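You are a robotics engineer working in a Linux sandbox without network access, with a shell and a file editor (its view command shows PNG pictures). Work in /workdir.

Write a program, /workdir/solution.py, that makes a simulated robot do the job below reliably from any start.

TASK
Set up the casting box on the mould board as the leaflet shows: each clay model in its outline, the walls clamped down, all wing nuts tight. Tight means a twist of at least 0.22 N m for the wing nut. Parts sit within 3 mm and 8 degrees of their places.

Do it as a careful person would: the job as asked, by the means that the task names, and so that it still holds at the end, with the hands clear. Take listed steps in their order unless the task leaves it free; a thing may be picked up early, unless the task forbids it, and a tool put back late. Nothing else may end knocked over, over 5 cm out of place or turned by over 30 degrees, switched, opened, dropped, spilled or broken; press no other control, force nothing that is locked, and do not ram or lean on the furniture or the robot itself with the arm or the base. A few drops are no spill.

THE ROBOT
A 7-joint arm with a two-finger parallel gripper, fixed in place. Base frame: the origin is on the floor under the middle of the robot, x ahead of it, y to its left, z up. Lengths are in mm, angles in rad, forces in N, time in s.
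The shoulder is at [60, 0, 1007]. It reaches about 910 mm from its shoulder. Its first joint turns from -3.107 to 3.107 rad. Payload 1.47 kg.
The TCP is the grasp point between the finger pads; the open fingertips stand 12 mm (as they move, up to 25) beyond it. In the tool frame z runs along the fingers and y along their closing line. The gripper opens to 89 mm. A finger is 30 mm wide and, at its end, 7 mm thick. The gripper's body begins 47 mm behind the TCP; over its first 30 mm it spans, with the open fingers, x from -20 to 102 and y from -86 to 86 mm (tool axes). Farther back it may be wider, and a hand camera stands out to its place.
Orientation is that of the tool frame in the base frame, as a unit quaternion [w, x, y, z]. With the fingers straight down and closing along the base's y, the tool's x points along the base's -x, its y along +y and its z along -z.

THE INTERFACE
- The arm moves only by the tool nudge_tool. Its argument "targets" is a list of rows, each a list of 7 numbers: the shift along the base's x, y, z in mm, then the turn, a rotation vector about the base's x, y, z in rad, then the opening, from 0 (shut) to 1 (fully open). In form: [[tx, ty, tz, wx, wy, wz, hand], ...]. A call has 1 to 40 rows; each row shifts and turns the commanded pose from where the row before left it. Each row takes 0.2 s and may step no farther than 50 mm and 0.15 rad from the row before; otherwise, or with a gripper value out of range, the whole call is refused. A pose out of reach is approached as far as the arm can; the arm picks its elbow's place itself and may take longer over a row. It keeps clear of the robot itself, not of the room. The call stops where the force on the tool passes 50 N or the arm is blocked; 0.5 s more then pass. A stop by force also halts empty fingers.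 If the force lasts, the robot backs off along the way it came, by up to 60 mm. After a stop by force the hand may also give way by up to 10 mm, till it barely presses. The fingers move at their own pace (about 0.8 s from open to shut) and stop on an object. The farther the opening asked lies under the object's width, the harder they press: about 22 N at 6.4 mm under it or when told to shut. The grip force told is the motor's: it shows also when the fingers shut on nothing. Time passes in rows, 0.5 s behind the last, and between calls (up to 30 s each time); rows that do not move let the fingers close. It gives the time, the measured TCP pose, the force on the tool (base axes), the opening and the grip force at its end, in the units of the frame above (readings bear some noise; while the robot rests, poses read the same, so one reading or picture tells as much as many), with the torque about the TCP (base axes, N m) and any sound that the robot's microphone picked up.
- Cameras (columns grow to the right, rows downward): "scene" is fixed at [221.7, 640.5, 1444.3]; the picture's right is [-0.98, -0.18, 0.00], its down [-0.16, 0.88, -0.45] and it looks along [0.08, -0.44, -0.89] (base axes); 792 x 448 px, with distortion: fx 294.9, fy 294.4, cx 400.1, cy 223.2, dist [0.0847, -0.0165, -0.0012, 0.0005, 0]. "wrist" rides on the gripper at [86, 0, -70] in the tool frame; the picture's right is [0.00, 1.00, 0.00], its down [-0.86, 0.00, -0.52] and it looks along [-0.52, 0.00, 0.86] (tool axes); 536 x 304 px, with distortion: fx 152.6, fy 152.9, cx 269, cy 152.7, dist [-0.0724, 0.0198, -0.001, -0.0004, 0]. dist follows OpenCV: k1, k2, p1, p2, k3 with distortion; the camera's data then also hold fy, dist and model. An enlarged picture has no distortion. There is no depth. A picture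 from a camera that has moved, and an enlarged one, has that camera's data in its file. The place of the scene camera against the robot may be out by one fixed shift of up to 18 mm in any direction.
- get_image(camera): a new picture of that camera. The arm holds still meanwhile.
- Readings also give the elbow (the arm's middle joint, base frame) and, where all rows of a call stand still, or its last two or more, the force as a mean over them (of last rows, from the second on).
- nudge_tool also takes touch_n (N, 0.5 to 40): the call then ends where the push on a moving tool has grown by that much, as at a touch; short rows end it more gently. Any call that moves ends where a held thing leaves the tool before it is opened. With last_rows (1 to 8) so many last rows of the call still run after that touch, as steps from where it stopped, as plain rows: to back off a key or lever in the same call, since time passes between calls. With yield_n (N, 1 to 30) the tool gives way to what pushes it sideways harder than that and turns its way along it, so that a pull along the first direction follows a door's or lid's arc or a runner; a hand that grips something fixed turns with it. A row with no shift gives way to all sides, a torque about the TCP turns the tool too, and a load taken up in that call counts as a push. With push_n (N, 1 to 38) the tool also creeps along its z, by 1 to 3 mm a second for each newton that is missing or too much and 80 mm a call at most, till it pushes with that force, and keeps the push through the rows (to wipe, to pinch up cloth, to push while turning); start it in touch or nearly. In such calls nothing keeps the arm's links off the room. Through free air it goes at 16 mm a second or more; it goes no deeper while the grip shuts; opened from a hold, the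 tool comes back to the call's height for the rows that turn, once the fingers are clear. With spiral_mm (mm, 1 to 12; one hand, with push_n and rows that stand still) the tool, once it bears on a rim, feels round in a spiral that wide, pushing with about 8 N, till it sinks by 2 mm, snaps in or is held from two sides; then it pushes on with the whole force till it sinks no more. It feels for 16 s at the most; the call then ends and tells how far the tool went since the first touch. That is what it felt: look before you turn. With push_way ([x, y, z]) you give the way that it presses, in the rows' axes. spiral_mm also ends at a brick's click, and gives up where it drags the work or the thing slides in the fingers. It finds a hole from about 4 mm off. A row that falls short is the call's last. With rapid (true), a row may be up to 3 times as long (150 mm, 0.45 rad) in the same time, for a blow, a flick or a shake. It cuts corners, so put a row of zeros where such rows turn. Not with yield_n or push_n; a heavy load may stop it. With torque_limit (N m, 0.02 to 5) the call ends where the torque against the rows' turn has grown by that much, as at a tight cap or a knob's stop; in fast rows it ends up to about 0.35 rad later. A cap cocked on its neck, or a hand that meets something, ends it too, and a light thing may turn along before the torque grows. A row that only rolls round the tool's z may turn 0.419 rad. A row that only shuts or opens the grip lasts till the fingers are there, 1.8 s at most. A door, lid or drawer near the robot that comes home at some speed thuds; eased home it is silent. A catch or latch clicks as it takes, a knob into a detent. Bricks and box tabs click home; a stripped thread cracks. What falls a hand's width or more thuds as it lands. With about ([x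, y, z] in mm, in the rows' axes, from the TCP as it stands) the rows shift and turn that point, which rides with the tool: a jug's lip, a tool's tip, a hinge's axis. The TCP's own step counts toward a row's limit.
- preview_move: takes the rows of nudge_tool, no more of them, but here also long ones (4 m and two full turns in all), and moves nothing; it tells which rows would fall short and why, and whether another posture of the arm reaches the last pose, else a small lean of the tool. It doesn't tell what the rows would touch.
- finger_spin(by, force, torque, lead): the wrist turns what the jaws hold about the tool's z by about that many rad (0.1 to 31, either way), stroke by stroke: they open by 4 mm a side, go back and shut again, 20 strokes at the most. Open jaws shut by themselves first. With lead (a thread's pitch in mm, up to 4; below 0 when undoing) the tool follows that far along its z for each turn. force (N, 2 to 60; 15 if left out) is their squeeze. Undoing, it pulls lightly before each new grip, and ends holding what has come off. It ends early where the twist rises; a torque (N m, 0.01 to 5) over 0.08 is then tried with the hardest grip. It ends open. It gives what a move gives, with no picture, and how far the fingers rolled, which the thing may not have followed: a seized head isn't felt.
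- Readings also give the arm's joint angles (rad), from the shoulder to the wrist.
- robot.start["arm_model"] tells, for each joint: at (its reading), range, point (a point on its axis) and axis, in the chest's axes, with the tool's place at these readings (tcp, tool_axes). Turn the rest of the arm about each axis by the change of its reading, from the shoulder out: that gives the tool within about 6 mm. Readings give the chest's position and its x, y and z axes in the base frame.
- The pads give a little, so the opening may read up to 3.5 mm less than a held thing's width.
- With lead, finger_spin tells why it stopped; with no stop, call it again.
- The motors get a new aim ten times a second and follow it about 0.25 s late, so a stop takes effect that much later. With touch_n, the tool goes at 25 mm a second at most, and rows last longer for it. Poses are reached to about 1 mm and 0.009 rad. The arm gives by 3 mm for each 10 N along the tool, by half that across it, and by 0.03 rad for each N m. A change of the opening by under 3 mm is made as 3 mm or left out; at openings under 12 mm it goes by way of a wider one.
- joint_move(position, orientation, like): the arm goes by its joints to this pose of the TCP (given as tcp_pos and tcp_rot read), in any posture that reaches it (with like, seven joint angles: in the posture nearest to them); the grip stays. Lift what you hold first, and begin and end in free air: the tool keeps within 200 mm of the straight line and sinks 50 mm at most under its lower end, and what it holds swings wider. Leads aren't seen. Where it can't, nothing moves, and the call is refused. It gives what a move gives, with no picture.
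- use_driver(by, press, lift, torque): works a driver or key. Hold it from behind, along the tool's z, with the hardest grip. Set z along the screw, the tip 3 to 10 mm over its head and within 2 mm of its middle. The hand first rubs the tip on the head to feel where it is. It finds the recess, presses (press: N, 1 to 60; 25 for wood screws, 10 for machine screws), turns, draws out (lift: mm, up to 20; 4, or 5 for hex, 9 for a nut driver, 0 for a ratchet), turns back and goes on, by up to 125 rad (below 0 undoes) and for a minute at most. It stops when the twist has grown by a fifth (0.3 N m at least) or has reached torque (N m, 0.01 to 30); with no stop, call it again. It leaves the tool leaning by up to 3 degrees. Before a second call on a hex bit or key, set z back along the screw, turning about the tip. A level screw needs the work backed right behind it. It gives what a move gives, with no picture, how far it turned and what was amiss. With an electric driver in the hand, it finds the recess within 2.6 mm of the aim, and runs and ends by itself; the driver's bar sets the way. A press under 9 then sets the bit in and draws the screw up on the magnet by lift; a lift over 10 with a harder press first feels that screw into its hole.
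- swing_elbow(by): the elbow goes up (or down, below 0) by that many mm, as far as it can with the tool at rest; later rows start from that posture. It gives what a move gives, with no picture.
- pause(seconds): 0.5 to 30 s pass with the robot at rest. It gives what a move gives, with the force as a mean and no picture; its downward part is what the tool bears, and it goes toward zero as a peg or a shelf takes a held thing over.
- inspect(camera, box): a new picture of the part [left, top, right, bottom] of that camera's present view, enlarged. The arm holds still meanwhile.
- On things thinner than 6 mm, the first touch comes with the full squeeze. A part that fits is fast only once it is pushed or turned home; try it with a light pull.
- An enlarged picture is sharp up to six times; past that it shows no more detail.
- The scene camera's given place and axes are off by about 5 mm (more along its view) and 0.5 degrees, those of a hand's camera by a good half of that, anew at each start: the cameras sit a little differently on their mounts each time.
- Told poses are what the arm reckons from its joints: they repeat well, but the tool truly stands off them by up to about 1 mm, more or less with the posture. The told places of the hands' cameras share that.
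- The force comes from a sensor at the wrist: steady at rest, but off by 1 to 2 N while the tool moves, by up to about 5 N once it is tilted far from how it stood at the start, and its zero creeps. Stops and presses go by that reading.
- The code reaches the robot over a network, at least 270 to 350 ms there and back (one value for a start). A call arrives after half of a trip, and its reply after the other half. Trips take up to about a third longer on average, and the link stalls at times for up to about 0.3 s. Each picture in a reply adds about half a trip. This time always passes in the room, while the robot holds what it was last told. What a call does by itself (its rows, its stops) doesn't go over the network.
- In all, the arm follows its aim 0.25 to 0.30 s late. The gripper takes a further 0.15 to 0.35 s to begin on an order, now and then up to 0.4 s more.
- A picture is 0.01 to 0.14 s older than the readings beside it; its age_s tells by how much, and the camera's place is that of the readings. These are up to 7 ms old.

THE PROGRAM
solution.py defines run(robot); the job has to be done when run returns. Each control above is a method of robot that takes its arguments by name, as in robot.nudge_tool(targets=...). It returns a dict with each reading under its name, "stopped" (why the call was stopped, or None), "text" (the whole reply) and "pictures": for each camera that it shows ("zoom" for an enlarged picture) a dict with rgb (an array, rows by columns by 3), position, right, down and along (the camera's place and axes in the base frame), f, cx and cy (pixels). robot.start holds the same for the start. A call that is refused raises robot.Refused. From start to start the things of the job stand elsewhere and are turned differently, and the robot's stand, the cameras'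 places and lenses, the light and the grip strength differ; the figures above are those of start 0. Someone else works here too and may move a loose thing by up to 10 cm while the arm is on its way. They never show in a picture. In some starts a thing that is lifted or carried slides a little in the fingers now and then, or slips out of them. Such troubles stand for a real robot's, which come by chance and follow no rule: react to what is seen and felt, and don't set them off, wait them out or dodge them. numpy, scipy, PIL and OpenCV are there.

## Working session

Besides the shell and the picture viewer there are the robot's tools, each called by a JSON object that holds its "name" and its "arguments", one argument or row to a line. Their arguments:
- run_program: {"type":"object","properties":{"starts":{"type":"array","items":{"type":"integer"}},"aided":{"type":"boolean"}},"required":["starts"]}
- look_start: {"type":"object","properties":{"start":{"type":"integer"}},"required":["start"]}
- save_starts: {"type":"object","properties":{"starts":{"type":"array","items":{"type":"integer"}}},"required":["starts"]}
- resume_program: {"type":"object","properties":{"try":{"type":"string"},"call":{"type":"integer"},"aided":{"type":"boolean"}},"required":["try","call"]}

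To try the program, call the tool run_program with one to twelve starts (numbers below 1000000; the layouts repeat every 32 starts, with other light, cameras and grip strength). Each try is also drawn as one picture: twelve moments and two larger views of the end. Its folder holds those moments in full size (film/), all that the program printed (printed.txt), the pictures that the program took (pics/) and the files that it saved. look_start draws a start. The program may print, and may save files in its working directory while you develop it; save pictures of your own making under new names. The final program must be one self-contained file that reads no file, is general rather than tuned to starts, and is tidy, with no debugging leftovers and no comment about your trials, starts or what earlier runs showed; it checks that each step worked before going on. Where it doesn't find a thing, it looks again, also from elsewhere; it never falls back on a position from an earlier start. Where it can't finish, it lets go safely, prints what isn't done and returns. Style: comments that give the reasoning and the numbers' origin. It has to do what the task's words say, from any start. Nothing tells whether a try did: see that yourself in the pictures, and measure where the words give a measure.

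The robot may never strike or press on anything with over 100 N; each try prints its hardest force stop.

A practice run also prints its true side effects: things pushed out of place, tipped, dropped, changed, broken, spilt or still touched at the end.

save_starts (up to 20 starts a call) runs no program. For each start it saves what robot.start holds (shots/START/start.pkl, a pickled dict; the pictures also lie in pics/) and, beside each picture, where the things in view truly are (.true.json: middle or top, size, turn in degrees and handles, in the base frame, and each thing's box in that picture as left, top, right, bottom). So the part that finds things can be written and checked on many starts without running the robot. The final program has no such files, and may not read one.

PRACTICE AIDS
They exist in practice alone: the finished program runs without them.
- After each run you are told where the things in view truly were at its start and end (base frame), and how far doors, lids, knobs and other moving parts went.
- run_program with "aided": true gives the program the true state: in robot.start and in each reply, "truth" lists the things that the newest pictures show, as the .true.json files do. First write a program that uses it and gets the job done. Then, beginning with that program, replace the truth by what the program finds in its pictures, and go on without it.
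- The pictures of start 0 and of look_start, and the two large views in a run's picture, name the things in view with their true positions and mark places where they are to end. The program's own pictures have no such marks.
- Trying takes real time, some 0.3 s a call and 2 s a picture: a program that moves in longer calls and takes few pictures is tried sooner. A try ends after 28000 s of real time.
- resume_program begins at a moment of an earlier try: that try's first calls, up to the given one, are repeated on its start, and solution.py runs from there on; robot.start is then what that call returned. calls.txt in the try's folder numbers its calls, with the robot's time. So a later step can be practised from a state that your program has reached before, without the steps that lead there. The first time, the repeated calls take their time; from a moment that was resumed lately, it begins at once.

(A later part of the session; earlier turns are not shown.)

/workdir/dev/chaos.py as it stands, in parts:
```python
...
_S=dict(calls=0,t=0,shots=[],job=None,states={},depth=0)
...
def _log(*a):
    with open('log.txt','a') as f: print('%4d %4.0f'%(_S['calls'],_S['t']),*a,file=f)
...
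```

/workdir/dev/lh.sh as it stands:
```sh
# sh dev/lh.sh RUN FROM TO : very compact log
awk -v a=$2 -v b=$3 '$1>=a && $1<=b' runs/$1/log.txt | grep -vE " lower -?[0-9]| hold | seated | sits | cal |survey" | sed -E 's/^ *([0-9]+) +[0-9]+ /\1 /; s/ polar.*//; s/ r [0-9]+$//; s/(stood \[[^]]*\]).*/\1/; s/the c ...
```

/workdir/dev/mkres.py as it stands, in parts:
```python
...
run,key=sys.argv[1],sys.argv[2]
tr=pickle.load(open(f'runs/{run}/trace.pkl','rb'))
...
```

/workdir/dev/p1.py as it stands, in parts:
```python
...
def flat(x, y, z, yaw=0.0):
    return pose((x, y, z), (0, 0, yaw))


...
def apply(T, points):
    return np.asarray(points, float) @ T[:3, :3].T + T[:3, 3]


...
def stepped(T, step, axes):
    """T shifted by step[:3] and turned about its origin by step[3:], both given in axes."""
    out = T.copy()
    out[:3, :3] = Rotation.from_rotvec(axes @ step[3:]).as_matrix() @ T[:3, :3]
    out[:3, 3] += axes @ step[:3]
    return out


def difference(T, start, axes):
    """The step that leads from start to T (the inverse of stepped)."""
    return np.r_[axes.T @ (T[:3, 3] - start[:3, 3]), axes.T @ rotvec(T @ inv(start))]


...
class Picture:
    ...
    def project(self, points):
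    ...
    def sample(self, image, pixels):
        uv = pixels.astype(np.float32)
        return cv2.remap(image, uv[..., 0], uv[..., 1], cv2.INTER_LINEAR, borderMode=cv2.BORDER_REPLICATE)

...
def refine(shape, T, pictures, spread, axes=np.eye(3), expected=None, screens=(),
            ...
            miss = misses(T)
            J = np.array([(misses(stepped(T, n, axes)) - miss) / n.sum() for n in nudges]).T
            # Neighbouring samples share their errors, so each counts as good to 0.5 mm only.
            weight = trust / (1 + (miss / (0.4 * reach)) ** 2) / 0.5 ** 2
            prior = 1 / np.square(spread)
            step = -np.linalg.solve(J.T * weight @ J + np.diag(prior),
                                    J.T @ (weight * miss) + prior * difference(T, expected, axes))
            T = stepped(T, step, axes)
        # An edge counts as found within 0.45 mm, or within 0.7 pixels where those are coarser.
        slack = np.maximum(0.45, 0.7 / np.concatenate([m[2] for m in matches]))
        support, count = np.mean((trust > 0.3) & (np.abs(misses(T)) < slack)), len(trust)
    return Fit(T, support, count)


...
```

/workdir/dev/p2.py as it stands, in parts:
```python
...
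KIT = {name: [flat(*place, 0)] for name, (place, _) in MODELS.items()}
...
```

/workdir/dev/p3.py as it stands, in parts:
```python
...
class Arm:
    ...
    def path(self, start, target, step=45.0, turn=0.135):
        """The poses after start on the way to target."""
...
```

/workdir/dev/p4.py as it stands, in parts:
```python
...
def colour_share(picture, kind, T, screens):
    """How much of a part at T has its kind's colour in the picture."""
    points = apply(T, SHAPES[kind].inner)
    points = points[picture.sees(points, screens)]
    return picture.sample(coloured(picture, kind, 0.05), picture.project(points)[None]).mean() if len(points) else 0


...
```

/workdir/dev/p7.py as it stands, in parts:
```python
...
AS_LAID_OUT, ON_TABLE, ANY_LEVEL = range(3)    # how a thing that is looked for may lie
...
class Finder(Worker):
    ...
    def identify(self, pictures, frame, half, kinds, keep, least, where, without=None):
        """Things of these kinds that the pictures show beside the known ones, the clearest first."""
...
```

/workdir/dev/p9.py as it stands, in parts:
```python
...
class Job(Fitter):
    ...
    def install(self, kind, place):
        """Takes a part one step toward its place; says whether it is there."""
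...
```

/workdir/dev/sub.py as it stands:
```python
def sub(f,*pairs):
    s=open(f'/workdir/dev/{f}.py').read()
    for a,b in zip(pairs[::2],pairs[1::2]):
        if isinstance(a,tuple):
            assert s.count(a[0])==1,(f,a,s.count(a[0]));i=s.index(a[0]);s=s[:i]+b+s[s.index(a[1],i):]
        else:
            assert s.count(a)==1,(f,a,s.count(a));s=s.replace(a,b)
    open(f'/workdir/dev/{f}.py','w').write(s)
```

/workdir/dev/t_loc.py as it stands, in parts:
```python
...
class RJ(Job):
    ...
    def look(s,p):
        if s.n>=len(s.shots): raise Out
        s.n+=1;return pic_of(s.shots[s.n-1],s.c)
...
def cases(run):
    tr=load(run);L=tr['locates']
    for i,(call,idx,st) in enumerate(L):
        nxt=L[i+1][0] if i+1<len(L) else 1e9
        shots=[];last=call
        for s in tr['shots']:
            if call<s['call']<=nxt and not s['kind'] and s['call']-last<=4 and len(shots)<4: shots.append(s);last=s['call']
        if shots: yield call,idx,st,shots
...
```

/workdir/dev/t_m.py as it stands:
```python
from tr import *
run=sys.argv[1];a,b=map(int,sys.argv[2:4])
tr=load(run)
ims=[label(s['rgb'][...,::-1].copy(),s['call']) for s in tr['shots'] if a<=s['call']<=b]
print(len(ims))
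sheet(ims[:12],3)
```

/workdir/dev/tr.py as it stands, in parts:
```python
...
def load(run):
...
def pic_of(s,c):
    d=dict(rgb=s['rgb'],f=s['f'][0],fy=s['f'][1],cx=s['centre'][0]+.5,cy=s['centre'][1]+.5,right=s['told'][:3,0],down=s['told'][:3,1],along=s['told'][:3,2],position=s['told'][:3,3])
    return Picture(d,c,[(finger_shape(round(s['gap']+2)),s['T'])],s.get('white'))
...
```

View /tmp/m.png

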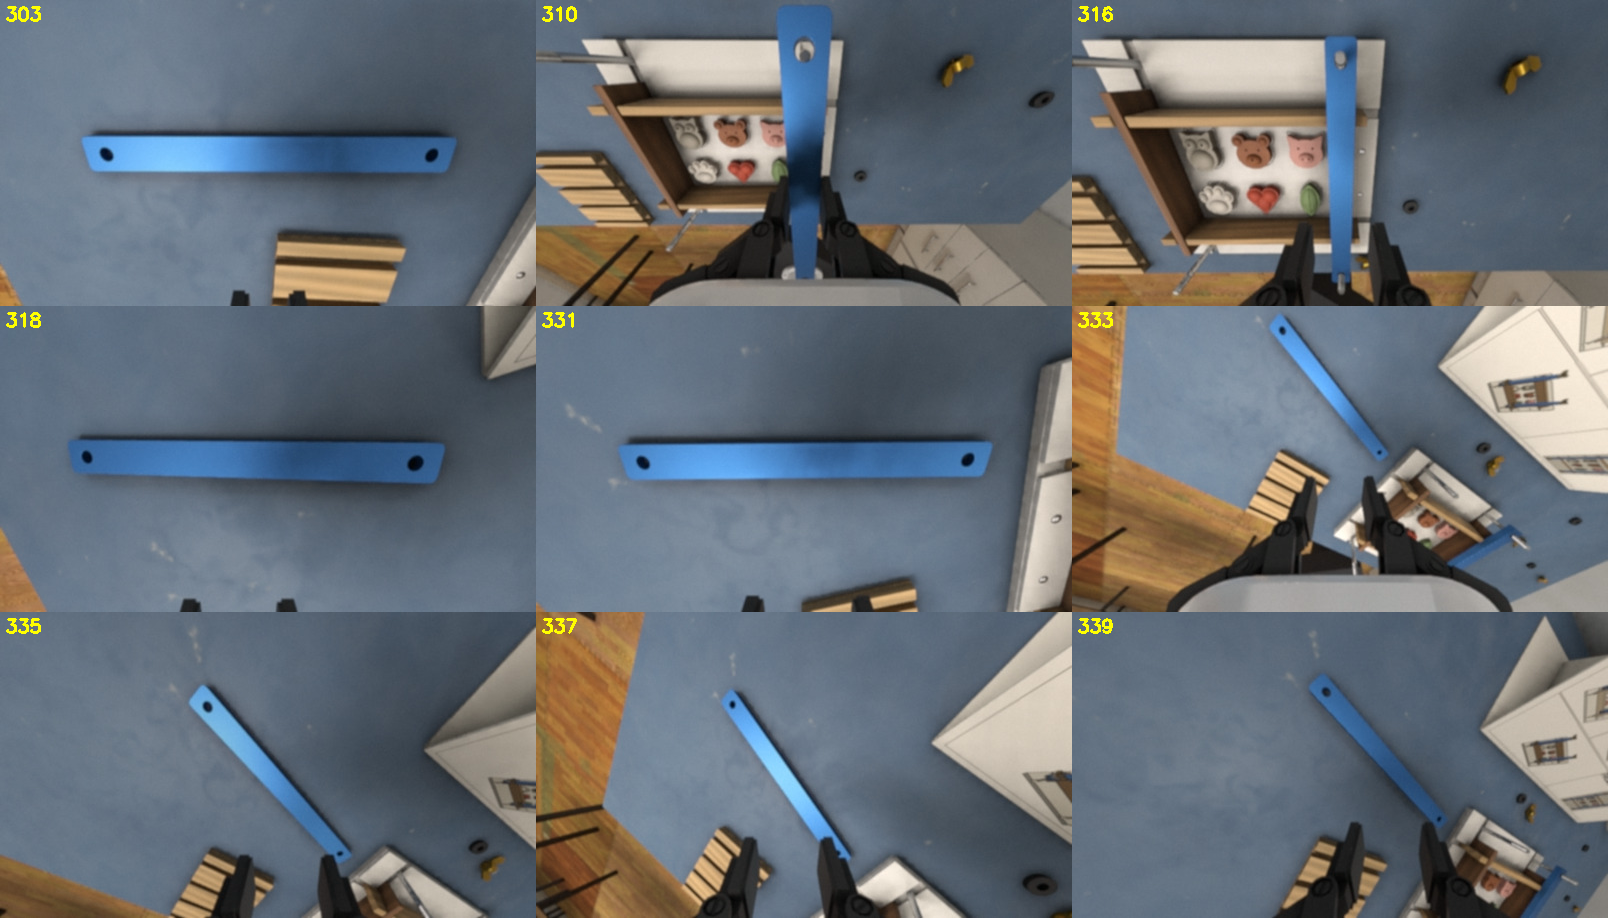

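{"name": "resume_program", "arguments": {
  "try": "034_start73",
  "call": 289,
  "aided": true
}}

```text
start 73: the program ran to its end; ended at 1730 s after 351 calls; force stops 0; side effects: none; picture: runs/037_start73/film.png
truly, at the start (base frame, mm): owl model middle [393.0, -115.0, 749.0], turned 137.0 degrees; bear model middle [243.0, -228.0, 749.0], turned -109.0 degrees; pig model middle [336.0, -210.0, 748.0], turned 179.0 degrees; paw model middle [605.0, -65.0, 748.0], turned -151.0 degrees; heart model middle [483.0, -363.0, 748.0], turned 141.0 degrees; leaf model middle [550.0, -322.0, 748.0], turned -175.0 degrees; long mould wall middle [328.0, 367.0, 772.0], turned -88.0 degrees; short mould wall middle [236.0, 363.0, 772.0], turned -88.0 degrees; clamp bar middle [606.0, 328.0, 746.0], turned 92.0 degrees; long mould wall middle [374.0, 368.0, 772.0], turned -88.0 degrees; short mould wall middle [282.0, 365.0, 772.0], turned -88.0 degrees; clamp bar middle [488.0, 354.0, 746.0], turned -119.0 degrees; thick washer middle [575.0, 125.0, 744.0], turned -132.0 degrees; thick washer middle [471.0, -167.0, 744.0], turned 87.0 degrees; thick washer middle [467.0, -282.0, 744.0], turned -139.0 degrees; thick washer middle [545.0, -41.0, 744.0], turned 148.0 degrees
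truly, at the end (base frame, mm): owl model middle [421.0, 110.0, 767.0], turned -89.0 degrees; bear model middle [423.0, 50.0, 767.0], turned -90.0 degrees; pig model middle [422.0, -9.0, 766.0], turned -90.0 degrees; paw model middle [359.0, 110.0, 766.0], turned -90.0 degrees; heart model middle [357.0, 50.0, 766.0], turned -90.0 degrees; leaf model middle [358.0, -9.0, 766.0], turned -90.0 degrees; long mould wall middle [462.0, 50.0, 778.0], turned 90.0 degrees; short mould wall middle [391.0, -50.0, 778.0], turned -180.0 degrees; clamp bar middle [606.0, 328.0, 746.0], turned 92.0 degrees; long mould wall middle [318.0, 50.0, 778.0], turned 90.0 degrees; short mould wall middle [569.0, -356.0, 744.0], turned -132.0 degrees; clamp bar middle [488.0, 354.0, 746.0], turned -119.0 degrees; thick washer middle [575.0, 125.0, 744.0], turned -132.0 degrees; thick washer middle [471.0, -167.0, 744.0], turned 87.0 degrees; thick washer middle [467.0, -282.0, 744.0], turned -139.0 degrees; thick washer middle [545.0, -41.0, 744.0], turned 148.0 degrees
Not done: a part can't be brought to where the hand can take it
```

```bash
cd /workdir && R=$(ls -t runs | head -1); echo $R; sh dev/lh.sh $R 0 1000 | grep -v examine
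```

```text
037_start73
297 locate short wall True [417 44 807] moved 49 lean 90 merit [1.15, 1.1]
302 pick short wall w 18 gap 18 play 1.8
311 stood [ 589 -159 765. ]
313 locate short wall True [ 609 -173 743] moved 8.2 lean 90 merit [1.26, 1.06]
331 locate long wall True [469 51 775] moved 1.4 lean 19 ASKEW merit [1.05, 0.94]
336 pick long wall w 8.6 gap 8.8 play 5.0
341 aside [ 381 -269 869]
349 locate long wall True [ 381 -270 765. ] moved 0.1 lean 0 merit [1.17, 0.98]
354 pick long wall w 8.6 gap 8.8 play 7.0
361 == installed long wall
361 review False
364 locate short wall True [236 363 771. ] moved 0.4 lean 0 merit [1.23, 1.02]
369 pick short wall w 8.6 gap 8.8 play 7.0
376 == installed short wall
379 locate short wall True [ 609 -173 743] moved 0.2 lean 90 merit [1.25, 1.03]
384 pick short wall w 51 gap 52 play 6.0
388 aside [ 569. -277 824]
390 locate short wall True [ 568 -277 743] moved 0.8 lean 90 merit [1.27, 1.07]
395 pick short wall w 18 gap 18 play 1.8
403 stood [ 529 -292. 765. ]
405 locate short wall True [ 557 -303 743] moved 6.0 lean 90 merit [1.23, 1.0]
410 pick short wall w 51 gap 52 play 6.0
414 aside [ 554 -303 824]
416 locate short wall True [ 554 -302 743] moved 0.7 lean 90 merit [1.28, 1.02]
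421 pick short wall w 18 gap 18 play 1.8
429 stood [ 548 -299 765. ]
431 locate short wall True [ 575 -310 743] moved 5.7 lean 90 merit [1.24, 1.01]
436 pick short wall w 51 gap 52 play 6.0
440 aside [ 571 -313 823]
442 locate short wall True [ 571 -313 743] moved 0.5 lean 90 merit [1.28, 1.02]
447 pick short wall w 18 gap 18 play 1.8
456 stood [ 566 -307 765. ]
458 locate short wall True [ 592 -320 743] moved 6.0 lean 90 merit [1.24, 1.0]
463 pick short wall w 51 gap 52 play 6.0
467 aside [ 588 -324 824]
469 locate short wall True [ 587 -324 743] moved 1.0 lean 90 merit [1.27, 1.05]
474 pick short wall w 18 gap 18 play 1.8
482 stood [ 515 -347 765. ]
484 locate short wall True [ 541 -361. 743] moved 5.5 lean 90 merit [1.26, 1.0]
489 pick short wall w 51 gap 52 play 6.0
493 aside [ 537. -362 824. ]
495 locate short wall True [ 537 -363 743] moved 0.5 lean 90 merit [1.27, 1.04]
500 pick short wall w 18 gap 18 play 1.8
508 stood [ 533 -356 765. ]
510 locate short wall True [ 557 -370 743] moved 4.7 lean 90 merit [1.24, 1.02]
515 pick short wall w 51 gap 52 play 6.0
519 aside [ 554. -374 824. ]
521 locate short wall True [ 554 -374 743] moved 0.3 lean 90 merit [1.26, 1.02]
526 pick short wall w 18 gap 18 play 1.8
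535 stood [ 548. -337 765. ]
537 locate short wall True [ 568 -356 743] moved 5.2 lean 90 merit [1.26, 1.01]
542 pick short wall w 51 gap 52 play 6.0
546 aside [ 571 -351 823]
548 locate short wall True [ 570 -350 743] moved 1.9 lean 90 merit [1.27, 1.03]
553 pick short wall w 18 gap 18 play 1.8
561 stood [ 533 -356 765. ]
563 locate short wall True [ 558 -371 743] moved 5.4 lean 90 merit [1.25, 1.01]
568 pick short wall w 51 gap 52 play 6.0
572 aside [ 553 -374 823]
574 locate short wall True [ 553 -373 743] moved 1.1 lean 90 merit [1.27, 1.01]
579 pick short wall w 18 gap 18 play 1.8
588 stood [ 547 -336 765. ]
590 locate short wall True [ 569 -357 743] moved 6.4 lean 90 merit [1.29, 1.02]
595 pick short wall w 51 gap 52 play 6.0
599 aside [ 571 -349 823]
601 locate short wall True [ 572 -350 743] moved 0.6 lean 90 merit [1.28, 1.0]
606 pick short wall w 18 gap 18 play 1.8
614 stood [ 533. -356 765. ]
616 locate short wall True [ 558 -371 743] moved 5.7 lean 90 merit [1.25, 1.01]
621 pick short wall w 51 gap 52 play 6.0
625 aside [ 553 -375 823]
627 locate short wall True [ 553 -374 743] moved 0.7 lean 90 merit [1.28, 1.01]
632 pick short wall w 18 gap 18 play 1.8
640 stood [ 548 -337. 765. ]
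640 FAILED a part can't be brought to where the hand can take it
640 end, cpu 100
```

```bash
cd /workdir && head -2 runs/037_start73/calls.txt; tail -1 runs/037_start73/calls.txt; python3 - <<'E'
import sys;sys.path.insert(0,'dev')
from sub import sub
sub('mkres',"s0=tr['states']['survey']","base=next(r[5:] for r in sorted(glob.glob('runs/*'+run[3:]))[::-1] if r[5:]<=run and 'survey' in pickle.load(open(r+'/trace.pkl','rb'))['states']);s0=pickle.load(open(f'runs/{base}/trace.pkl','rb'))['states']['survey']","TR.load(run)","TR.load(base)")
sub('tr',"    st=tr['states'].get('survey')\n","""    if 'survey' not in tr['states'] and run>'035':
        b=load([r[5:] for r in sorted(glob.glob('runs/*'+run[3:])) if r[5:]<run][-1]);tr['states']['survey']=b['states']['survey']
        for s in tr['shots']: s['white']=b['shots'][0]['white']
        return tr
    st=tr['states'].get('survey')
""")
E
cat > /tmp/e2.py <<'E'
def _peek(j,tag):
    j.look(apply(j.arm.T,np.array([[-40,-60,20],[40,60,20]])))
    t=min([t for t in _S['truth'] if 'short' in t['name']] or [None],key=lambda t:t and np.linalg.norm(j.arm.T[:3,3]-t['centre']))
    _log('PEEK',tag,t and (t['centre'],t['tilt'],t['yaw'],t['foot_top_z']),j.arm.force)
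_l=Job.lower
def _lo(s,T,st,to,*a):
    if to==2.5 and s.width<30: _peek(s,'air')
    r=_l(s,T,st,to,*a)
    if to==2.5 and s.width<30: _peek(s,'down')
    return r
Job.lower=_lo
_r=Job.release
def _re(s,*a,**k):
    _r(s,*a,**k)
    if s.width<30: _peek(s,'open')
Job.release=_re
_m=Job.move
def _mo(s,T,step=20.):
    if step==5:
        A=s.arm.aim
        for f in (.25,.5,1): _m(s,stepped(A,f*difference(T,A,np.eye(3)),np.eye(3)),5);_peek(s,f)
    else: _m(s,T,step)
Job.move=_mo
def _main(j):
    j.shaken=False
    for _ in range(3): j.install('short wall',KIT['short wall'][1])
E
python3 dev/mkres.py 037_start73 388 /tmp/e2.py
cat > dev/t_x.py <<'E'
import sys;sys.path.insert(0,'dev')
from t_loc import *
for call,idx,st,shots in cases('036_start72'):
    if call in(300,329):
        j=RJ(st,shots[:1]);t=j.bench.things[idx];p=pic_of(shots[0],st['c']);M.clear()
        print(call,j.identify([p],flat(*t.centre),[155]*2,['bar'],4,.3,ON_TABLE,t),M,colour_share(p,'bar',t.T,[]))
        T=j.identify([p],flat(*t.centre),[155]*2,['bar'],4,.3,ON_TABLE,t)[0].T
        c=p.sample(2*np.log(p.tone/p.white).astype(np.float32),p.project(apply(T,[(x,0,12) for x in range(-100,101,25)]))[None])[0];print(np.c_[c[:,0]-c[:,1],c[:,2]-c[:,1],c.mean(1)].T)
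E
python3 dev/t_x.py
```

```text
1 1.1 s nudge_tool
2 3.6 s nudge_tool
640 1730.2 s nudge_tool
resume at 388
300 [<all.Thing object at 0x7fd17e2afec0>, <all.Thing object at 0x7fd17e2af020>, <all.Thing object at 0x7fd17e2af260>, <all.Thing object at 0x7fd17e2adeb0>] [(0.97, 747, 0), (0.62, 747, 0), (0.61, 747, 0), (0.42, 747, 0)] 0.99708503
[[-0.57 -0.59 -0.62 -0.58 -0.58 -0.58 -0.5  -0.48 -0.51]
 [ 0.46  0.47  0.45  0.48  0.45  0.42  0.34  0.31  0.35]
 [-0.66 -0.74 -0.92 -0.76 -0.48 -0.21 -0.02  0.   -0.05]]
329 [<all.Thing object at 0x7fd17e2ad910>, <all.Thing object at 0x7fd17e2ae600>, <all.Thing object at 0x7fd17e2ae570>, <all.Thing object at 0x7fd17e2ae690>] [(0.87, 747, 0), (0.57, 747, 0), (0.66, 747, 0), (0.44, 747, 0)] 0.99978566
[[-0.59 -0.59 -0.58 -0.59 -0.57 -0.58 -0.58 -0.58 -0.58]
 [ 0.43  0.44  0.44  0.46  0.46  0.43  0.41  0.41  0.42]
 [-0.48 -0.55 -0.56 -0.61 -0.5  -0.3  -0.17 -0.17 -0.23]]
```

{"name": "resume_program", "arguments": {
  "try": "037_start73",
  "call": 388,
  "aided": true
}}

```text
start 73: the program ran to its end; ended at 1176 s after 58 calls; force stops 0; side effects: none; picture: runs/038_start73/film.png
truly, at the start (base frame, mm): owl model middle [393.0, -115.0, 749.0], turned 137.0 degrees; bear model middle [243.0, -228.0, 749.0], turned -109.0 degrees; pig model middle [336.0, -210.0, 748.0], turned 179.0 degrees; paw model middle [605.0, -65.0, 748.0], turned -151.0 degrees; heart model middle [483.0, -363.0, 748.0], turned 141.0 degrees; leaf model middle [550.0, -322.0, 748.0], turned -175.0 degrees; long mould wall middle [328.0, 367.0, 772.0], turned -88.0 degrees; short mould wall middle [236.0, 363.0, 772.0], turned -88.0 degrees; clamp bar middle [606.0, 328.0, 746.0], turned 92.0 degrees; long mould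 wall middle [374.0, 368.0, 772.0], turned -88.0 degrees; short mould wall middle [282.0, 365.0, 772.0], turned -88.0 degrees; clamp bar middle [488.0, 354.0, 746.0], turned -119.0 degrees; thick washer middle [575.0, 125.0, 744.0], turned -132.0 degrees; thick washer middle [471.0, -167.0, 744.0], turned 87.0 degrees; thick washer middle [467.0, -282.0, 744.0], turned -139.0 degrees; thick washer middle [545.0, -41.0, 744.0], turned 148.0 degrees
truly, at the end (base frame, mm): owl model middle [421.0, 110.0, 767.0], turned -89.0 degrees; bear model middle [423.0, 50.0, 767.0], turned -90.0 degrees; pig model middle [422.0, -9.0, 766.0], turned -90.0 degrees; paw model middle [359.0, 110.0, 766.0], turned -90.0 degrees; heart model middle [357.0, 50.0, 766.0], turned -90.0 degrees; leaf model middle [358.0, -9.0, 766.0], turned -90.0 degrees; long mould wall middle [462.0, 50.0, 778.0], turned 90.0 degrees; short mould wall middle [391.0, -50.0, 778.0], turned -180.0 degrees; clamp bar middle [606.0, 328.0, 746.0], turned 92.0 degrees; long mould wall middle [318.0, 50.0, 778.0], turned 90.0 degrees; short mould wall middle [576.0, -312.0, 744.0], turned -113.0 degrees; clamp bar middle [488.0, 354.0, 746.0], turned -119.0 degrees; thick washer middle [575.0, 125.0, 744.0], turned -132.0 degrees; thick washer middle [471.0, -167.0, 744.0], turned 87.0 degrees; thick washer middle [467.0, -282.0, 744.0], turned -139.0 degrees; thick washer middle [545.0, -41.0, 744.0], turned 148.0 degrees
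```

```bash
cd /workdir && R=$(ls -t runs | head -1); echo $R; grep -E "PEEK|locate|lower|pick" runs/$R/log.txt | cut -c1-150; python3 dev/t_m.py $R 395 420; sed -i 's/0.45, 0.7 \/ np/0.45, 1 \/ np/; s/or within 0.7 pixels where/or within a pixel where/' dev/p1.py; python3 dev/t_x.py | grep -o "\[(.*"; python3 dev/t_sur.py 0 029_start47 030_start48 030_start50 030_start51 034_start71 034_start72 > /tmp/a &  python3 dev/t_sur.py 0 034_start73 034_start74 031_start68 034_start76 031_start65 034_start75; wait; cat /tmp/a
```

```text
038_start73
 390 1055 locate short wall True [ 568.2 -277.4  743.5] moved 0.9 lean 90 merit [1.27, 1.08] r 579
 395 1069 pick short wall w 18.6 gap 18.7 play 1.8 polar [-0.87, -0.31, 0.62] J3 -0.02
 399 1079 PEEK air ([531.0, -293.0, 779.0], 3, -112.0, [753.0, 806.0]) [ 0.5 -0.6 -0.2]
 400 1083   lower 25.2 True err [0.74, 0.16, 0.12]
 401 1083 PEEK down ([531.0, -292.0, 768.0], 3, -112.0, [741.0, 794.0]) [ 0.2 -0.2  0.6]
 403 1085 PEEK open ([557.0, -303.0, 744.0], 90, -113.0, [740.0, 749.0]) [ 0.4 -0.4  0.2]
 405 1087 PEEK 0.25 ([557.0, -303.0, 744.0], 90, -113.0, [740.0, 749.0]) [ 0.6 -0.6  0.1]
 407 1089 PEEK 0.5 ([557.0, -303.0, 744.0], 90, -113.0, [740.0, 749.0]) [ 0.5 -0.5  0. ]
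 409 1092 PEEK 1 ([557.0, -303.0, 744.0], 90, -113.0, [740.0, 749.0]) [ 0.5 -0.5  0.3]
 413 1100 locate short wall True [ 556.5 -303.1  743.5] moved 5.2 lean 90 merit [1.27, 1.02] r 582
 418 1115 pick short wall w 51.6 gap 52.0 play 6.0 polar [1.42, 0.0, -0.0] J3 -0.37
 420 1123   lower 25.1 True err [0.3, -0.5, -0.07]
 424 1132 locate short wall True [ 554.5 -303.   743.5] moved 0.6 lean 90 merit [1.29, 1.03] r 580
 429 1146 pick short wall w 18.6 gap 18.7 play 1.8 polar [-0.53, -0.07, 0.69] J3 -0.11
 434 1157 PEEK air ([548.0, -300.0, 780.0], 3, -113.0, [753.0, 806.0]) [ 0.6 -0.4 -0.3]
 435 1160   lower 25.3 True err [0.6, -0.16, 0.06]
 436 1160 PEEK down ([549.0, -300.0, 768.0], 3, -113.0, [741.0, 794.0]) [ 0.3 -0.6  0.5]
 438 1163 PEEK open ([576.0, -312.0, 744.0], 90, -113.0, [740.0, 749.0]) [ 0.5 -0.5  0.2]
 440 1165 PEEK 0.25 ([576.0, -312.0, 744.0], 90, -113.0, [740.0, 749.0]) [ 0.7 -0.5  0.1]
 442 1167 PEEK 0.5 ([576.0, -312.0, 744.0], 90, -113.0, [740.0, 749.0]) [ 0.8 -0.3 -0.1]
 444 1169 PEEK 1 ([576.0, -312.0, 744.0], 90, -113.0, [740.0, 749.0]) [ 0.7 -0.5 -0.2]
7
[(1.09, 747, 0), (0.65, 747, 0), (0.66, 747, 0), (0.49, 747, 0)] 0.99708503
[(1.13, 747, 0), (0.69, 747, 0), (0.75, 747, 0), (0.5, 747, 0)] 0.99978566
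34.73 [] 0.84 tub 0.88 leaflet 0.93 short wall | 0.61 nut 0.57 washer
34.74 [] 0.84 tub 0.85 leaflet 1.02 nut | 0.41 leaf
31.68 [] 0.84 tub 0.86 leaflet 0.92 nut | 0.91 short wall 0.42 washer
34.76 [] 0.87 tub 0.93 leaflet 0.94 nut | 0.71 short wall 0.62 washer
31.65 [] 0.79 tub 0.90 leaflet 1.02 short wall | 0.74 short wall 0.55 washer
34.75 [] 0.84 tub 0.90 leaflet 0.93 nut | 0.82 short wall
29.47 [] 0.81 leaflet 0.84 tub 1.06 nut | 0.71 short wall 0.70 short wall
30.48 [] 0.81 tub 0.87 leaflet 1.06 nut | 0.87 short wall 0.86 owl
30.50 [] 0.90 tub 0.96 leaflet 1.09 short wall | 0.57 bar 0.57 bar
30.51 [] 0.74 tub 0.84 leaflet 0.93 nut | 0.63 short wall 0.62 washer
34.71 [] 0.84 tub 0.86 leaflet 1.09 nut | 0.56 washer
34.72 [] 0.77 tub 0.85 leaflet 0.86 nut | 0.79 short wall 0.46 washer
```

View /tmp/m.png

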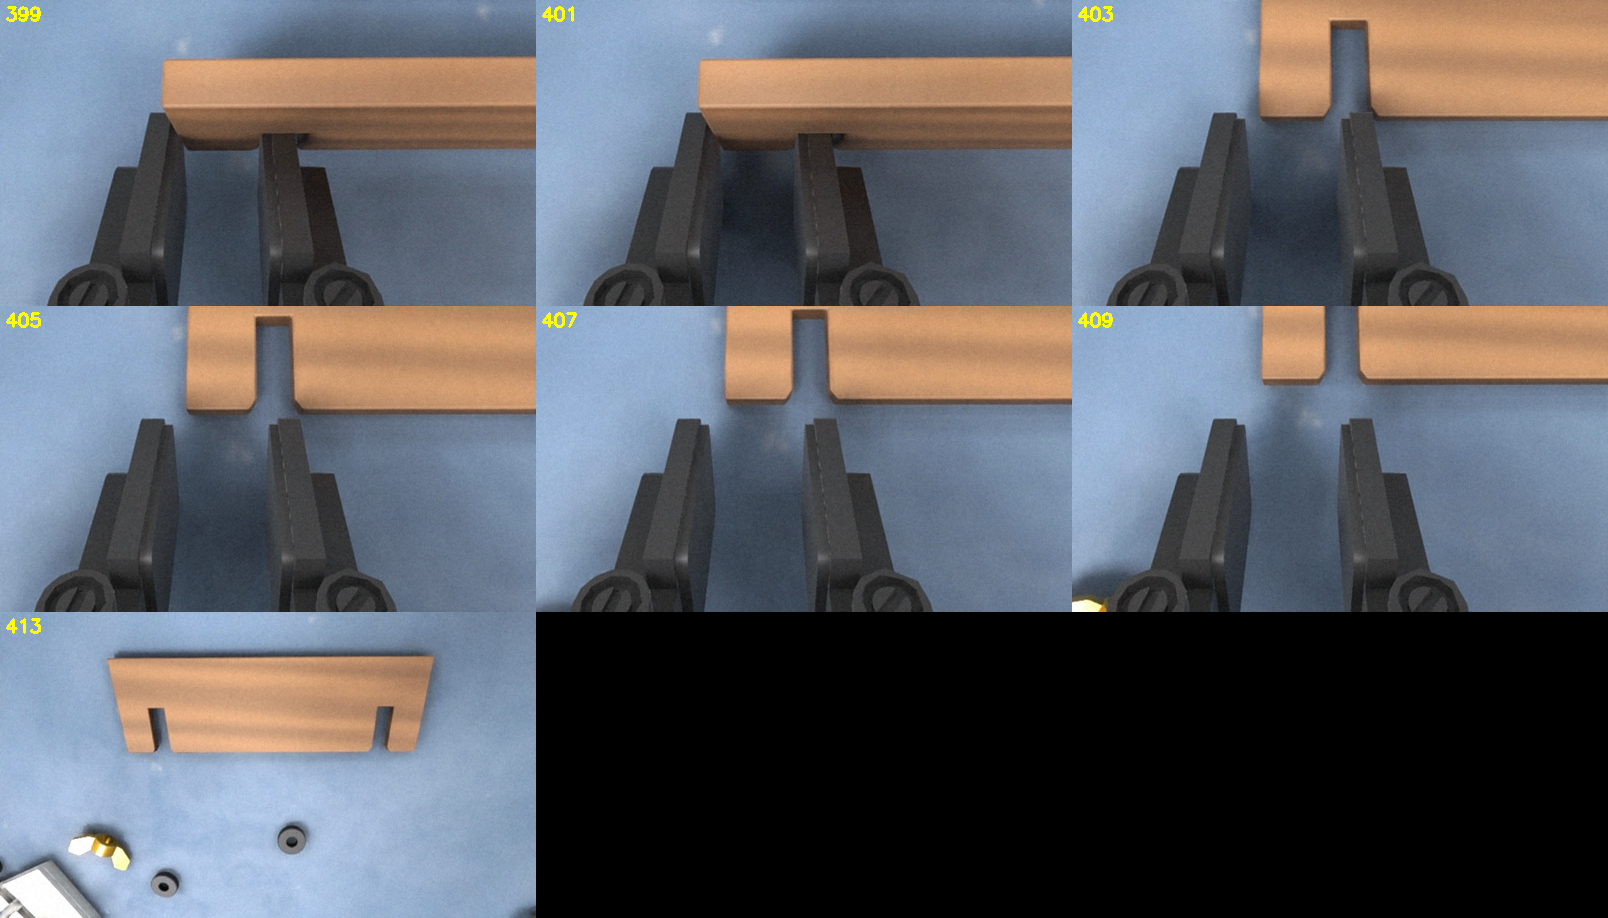

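```bash
cd /workdir && ls dev && cat mk.sh && wc -l dev/p?.py && cat /tmp/e2.py
```

```text
all.py
bak1
bak2
bak3
bak4
base.py
boards.pkl
cal0.pkl
cal0.py
chaos.py
chaos_part.py
dbg.py
e1.py
e2.py
e3.py
e4.py
e5.py
e6.py
e7.py
ev.py
fake.py
fake2.py
fake3.py
lab.py
lab_part.py
labc.py
lg.sh
lh.sh
mkres.py
mkset.py
mont.py
nat.py
p1.py
p2.py
p3.py
p4.py
p5.py
p6.py
p7.py
p8.py
p9.py
s.sh
set.pkl
solution_026_dbg.py
sub.py
sv.py
t10.py
t11.py
t12.py
t13.py
t14.py
t15.py
t16.py
t17.py
t18.py
t19.py
t2.py
t20.py
t3.py
t4.py
t5.py
t6.py
t7.py
t8.py
t9.py
t_a.py
t_col.py
t_col2.py
t_dip.py
t_dip2.py
t_e1.py
t_exa.py
t_gate.py
t_h.py
t_hold.py
t_hull.py
t_lay.py
t_loc.py
t_m.py
t_n.py
t_o.py
t_pat.py
t_peg.py
t_plan.py
t_quick.py
t_r.py
t_s.py
t_seat.py
t_seg.py
t_sit.py
t_sit2.py
t_spot.py
t_stud.py
t_sur.py
t_tr.py
t_w.py
t_x.py
tr.py
util.py
v1
x0.py
x1.py
x2.py
cd /workdir; cat dev/p[0-9].py ${1:+dev/$1.py} > solution.py; python3 -c "import solution"
   371 dev/p1.py
   134 dev/p2.py
   183 dev/p3.py
   321 dev/p4.py
   251 dev/p5.py
   180 dev/p6.py
   244 dev/p7.py
   372 dev/p8.py
   230 dev/p9.py
  2286 total
def _peek(j,tag):
    j.look(apply(j.arm.T,np.array([[-40,-60,20],[40,60,20]])))
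    t=min([t for t in _S['truth'] if 'short' in t['name']] or [None],key=lambda t:t and np.linalg.norm(j.arm.T[:3,3]-t['centre']))
    _log('PEEK',tag,t and (t['centre'],t['tilt'],t['yaw'],t['foot_top_z']),j.arm.force)
_l=Job.lower
def _lo(s,T,st,to,*a):
    if to==2.5 and s.width<30: _peek(s,'air')
    r=_l(s,T,st,to,*a)
    if to==2.5 and s.width<30: _peek(s,'down')
    return r
Job.lower=_lo
_r=Job.release
def _re(s,*a,**k):
    _r(s,*a,**k)
    if s.width<30: _peek(s,'open')
Job.release=_re
_m=Job.move
def _mo(s,T,step=20.):
    if step==5:
        A=s.arm.aim
        for f in (.25,.5,1): _m(s,stepped(A,f*difference(T,A,np.eye(3)),np.eye(3)),5);_peek(s,f)
    else: _m(s,T,step)
Job.move=_mo
def _main(j):
    j.shaken=False
    for _ in range(3): j.install('short wall',KIT['short wall'][1])
```

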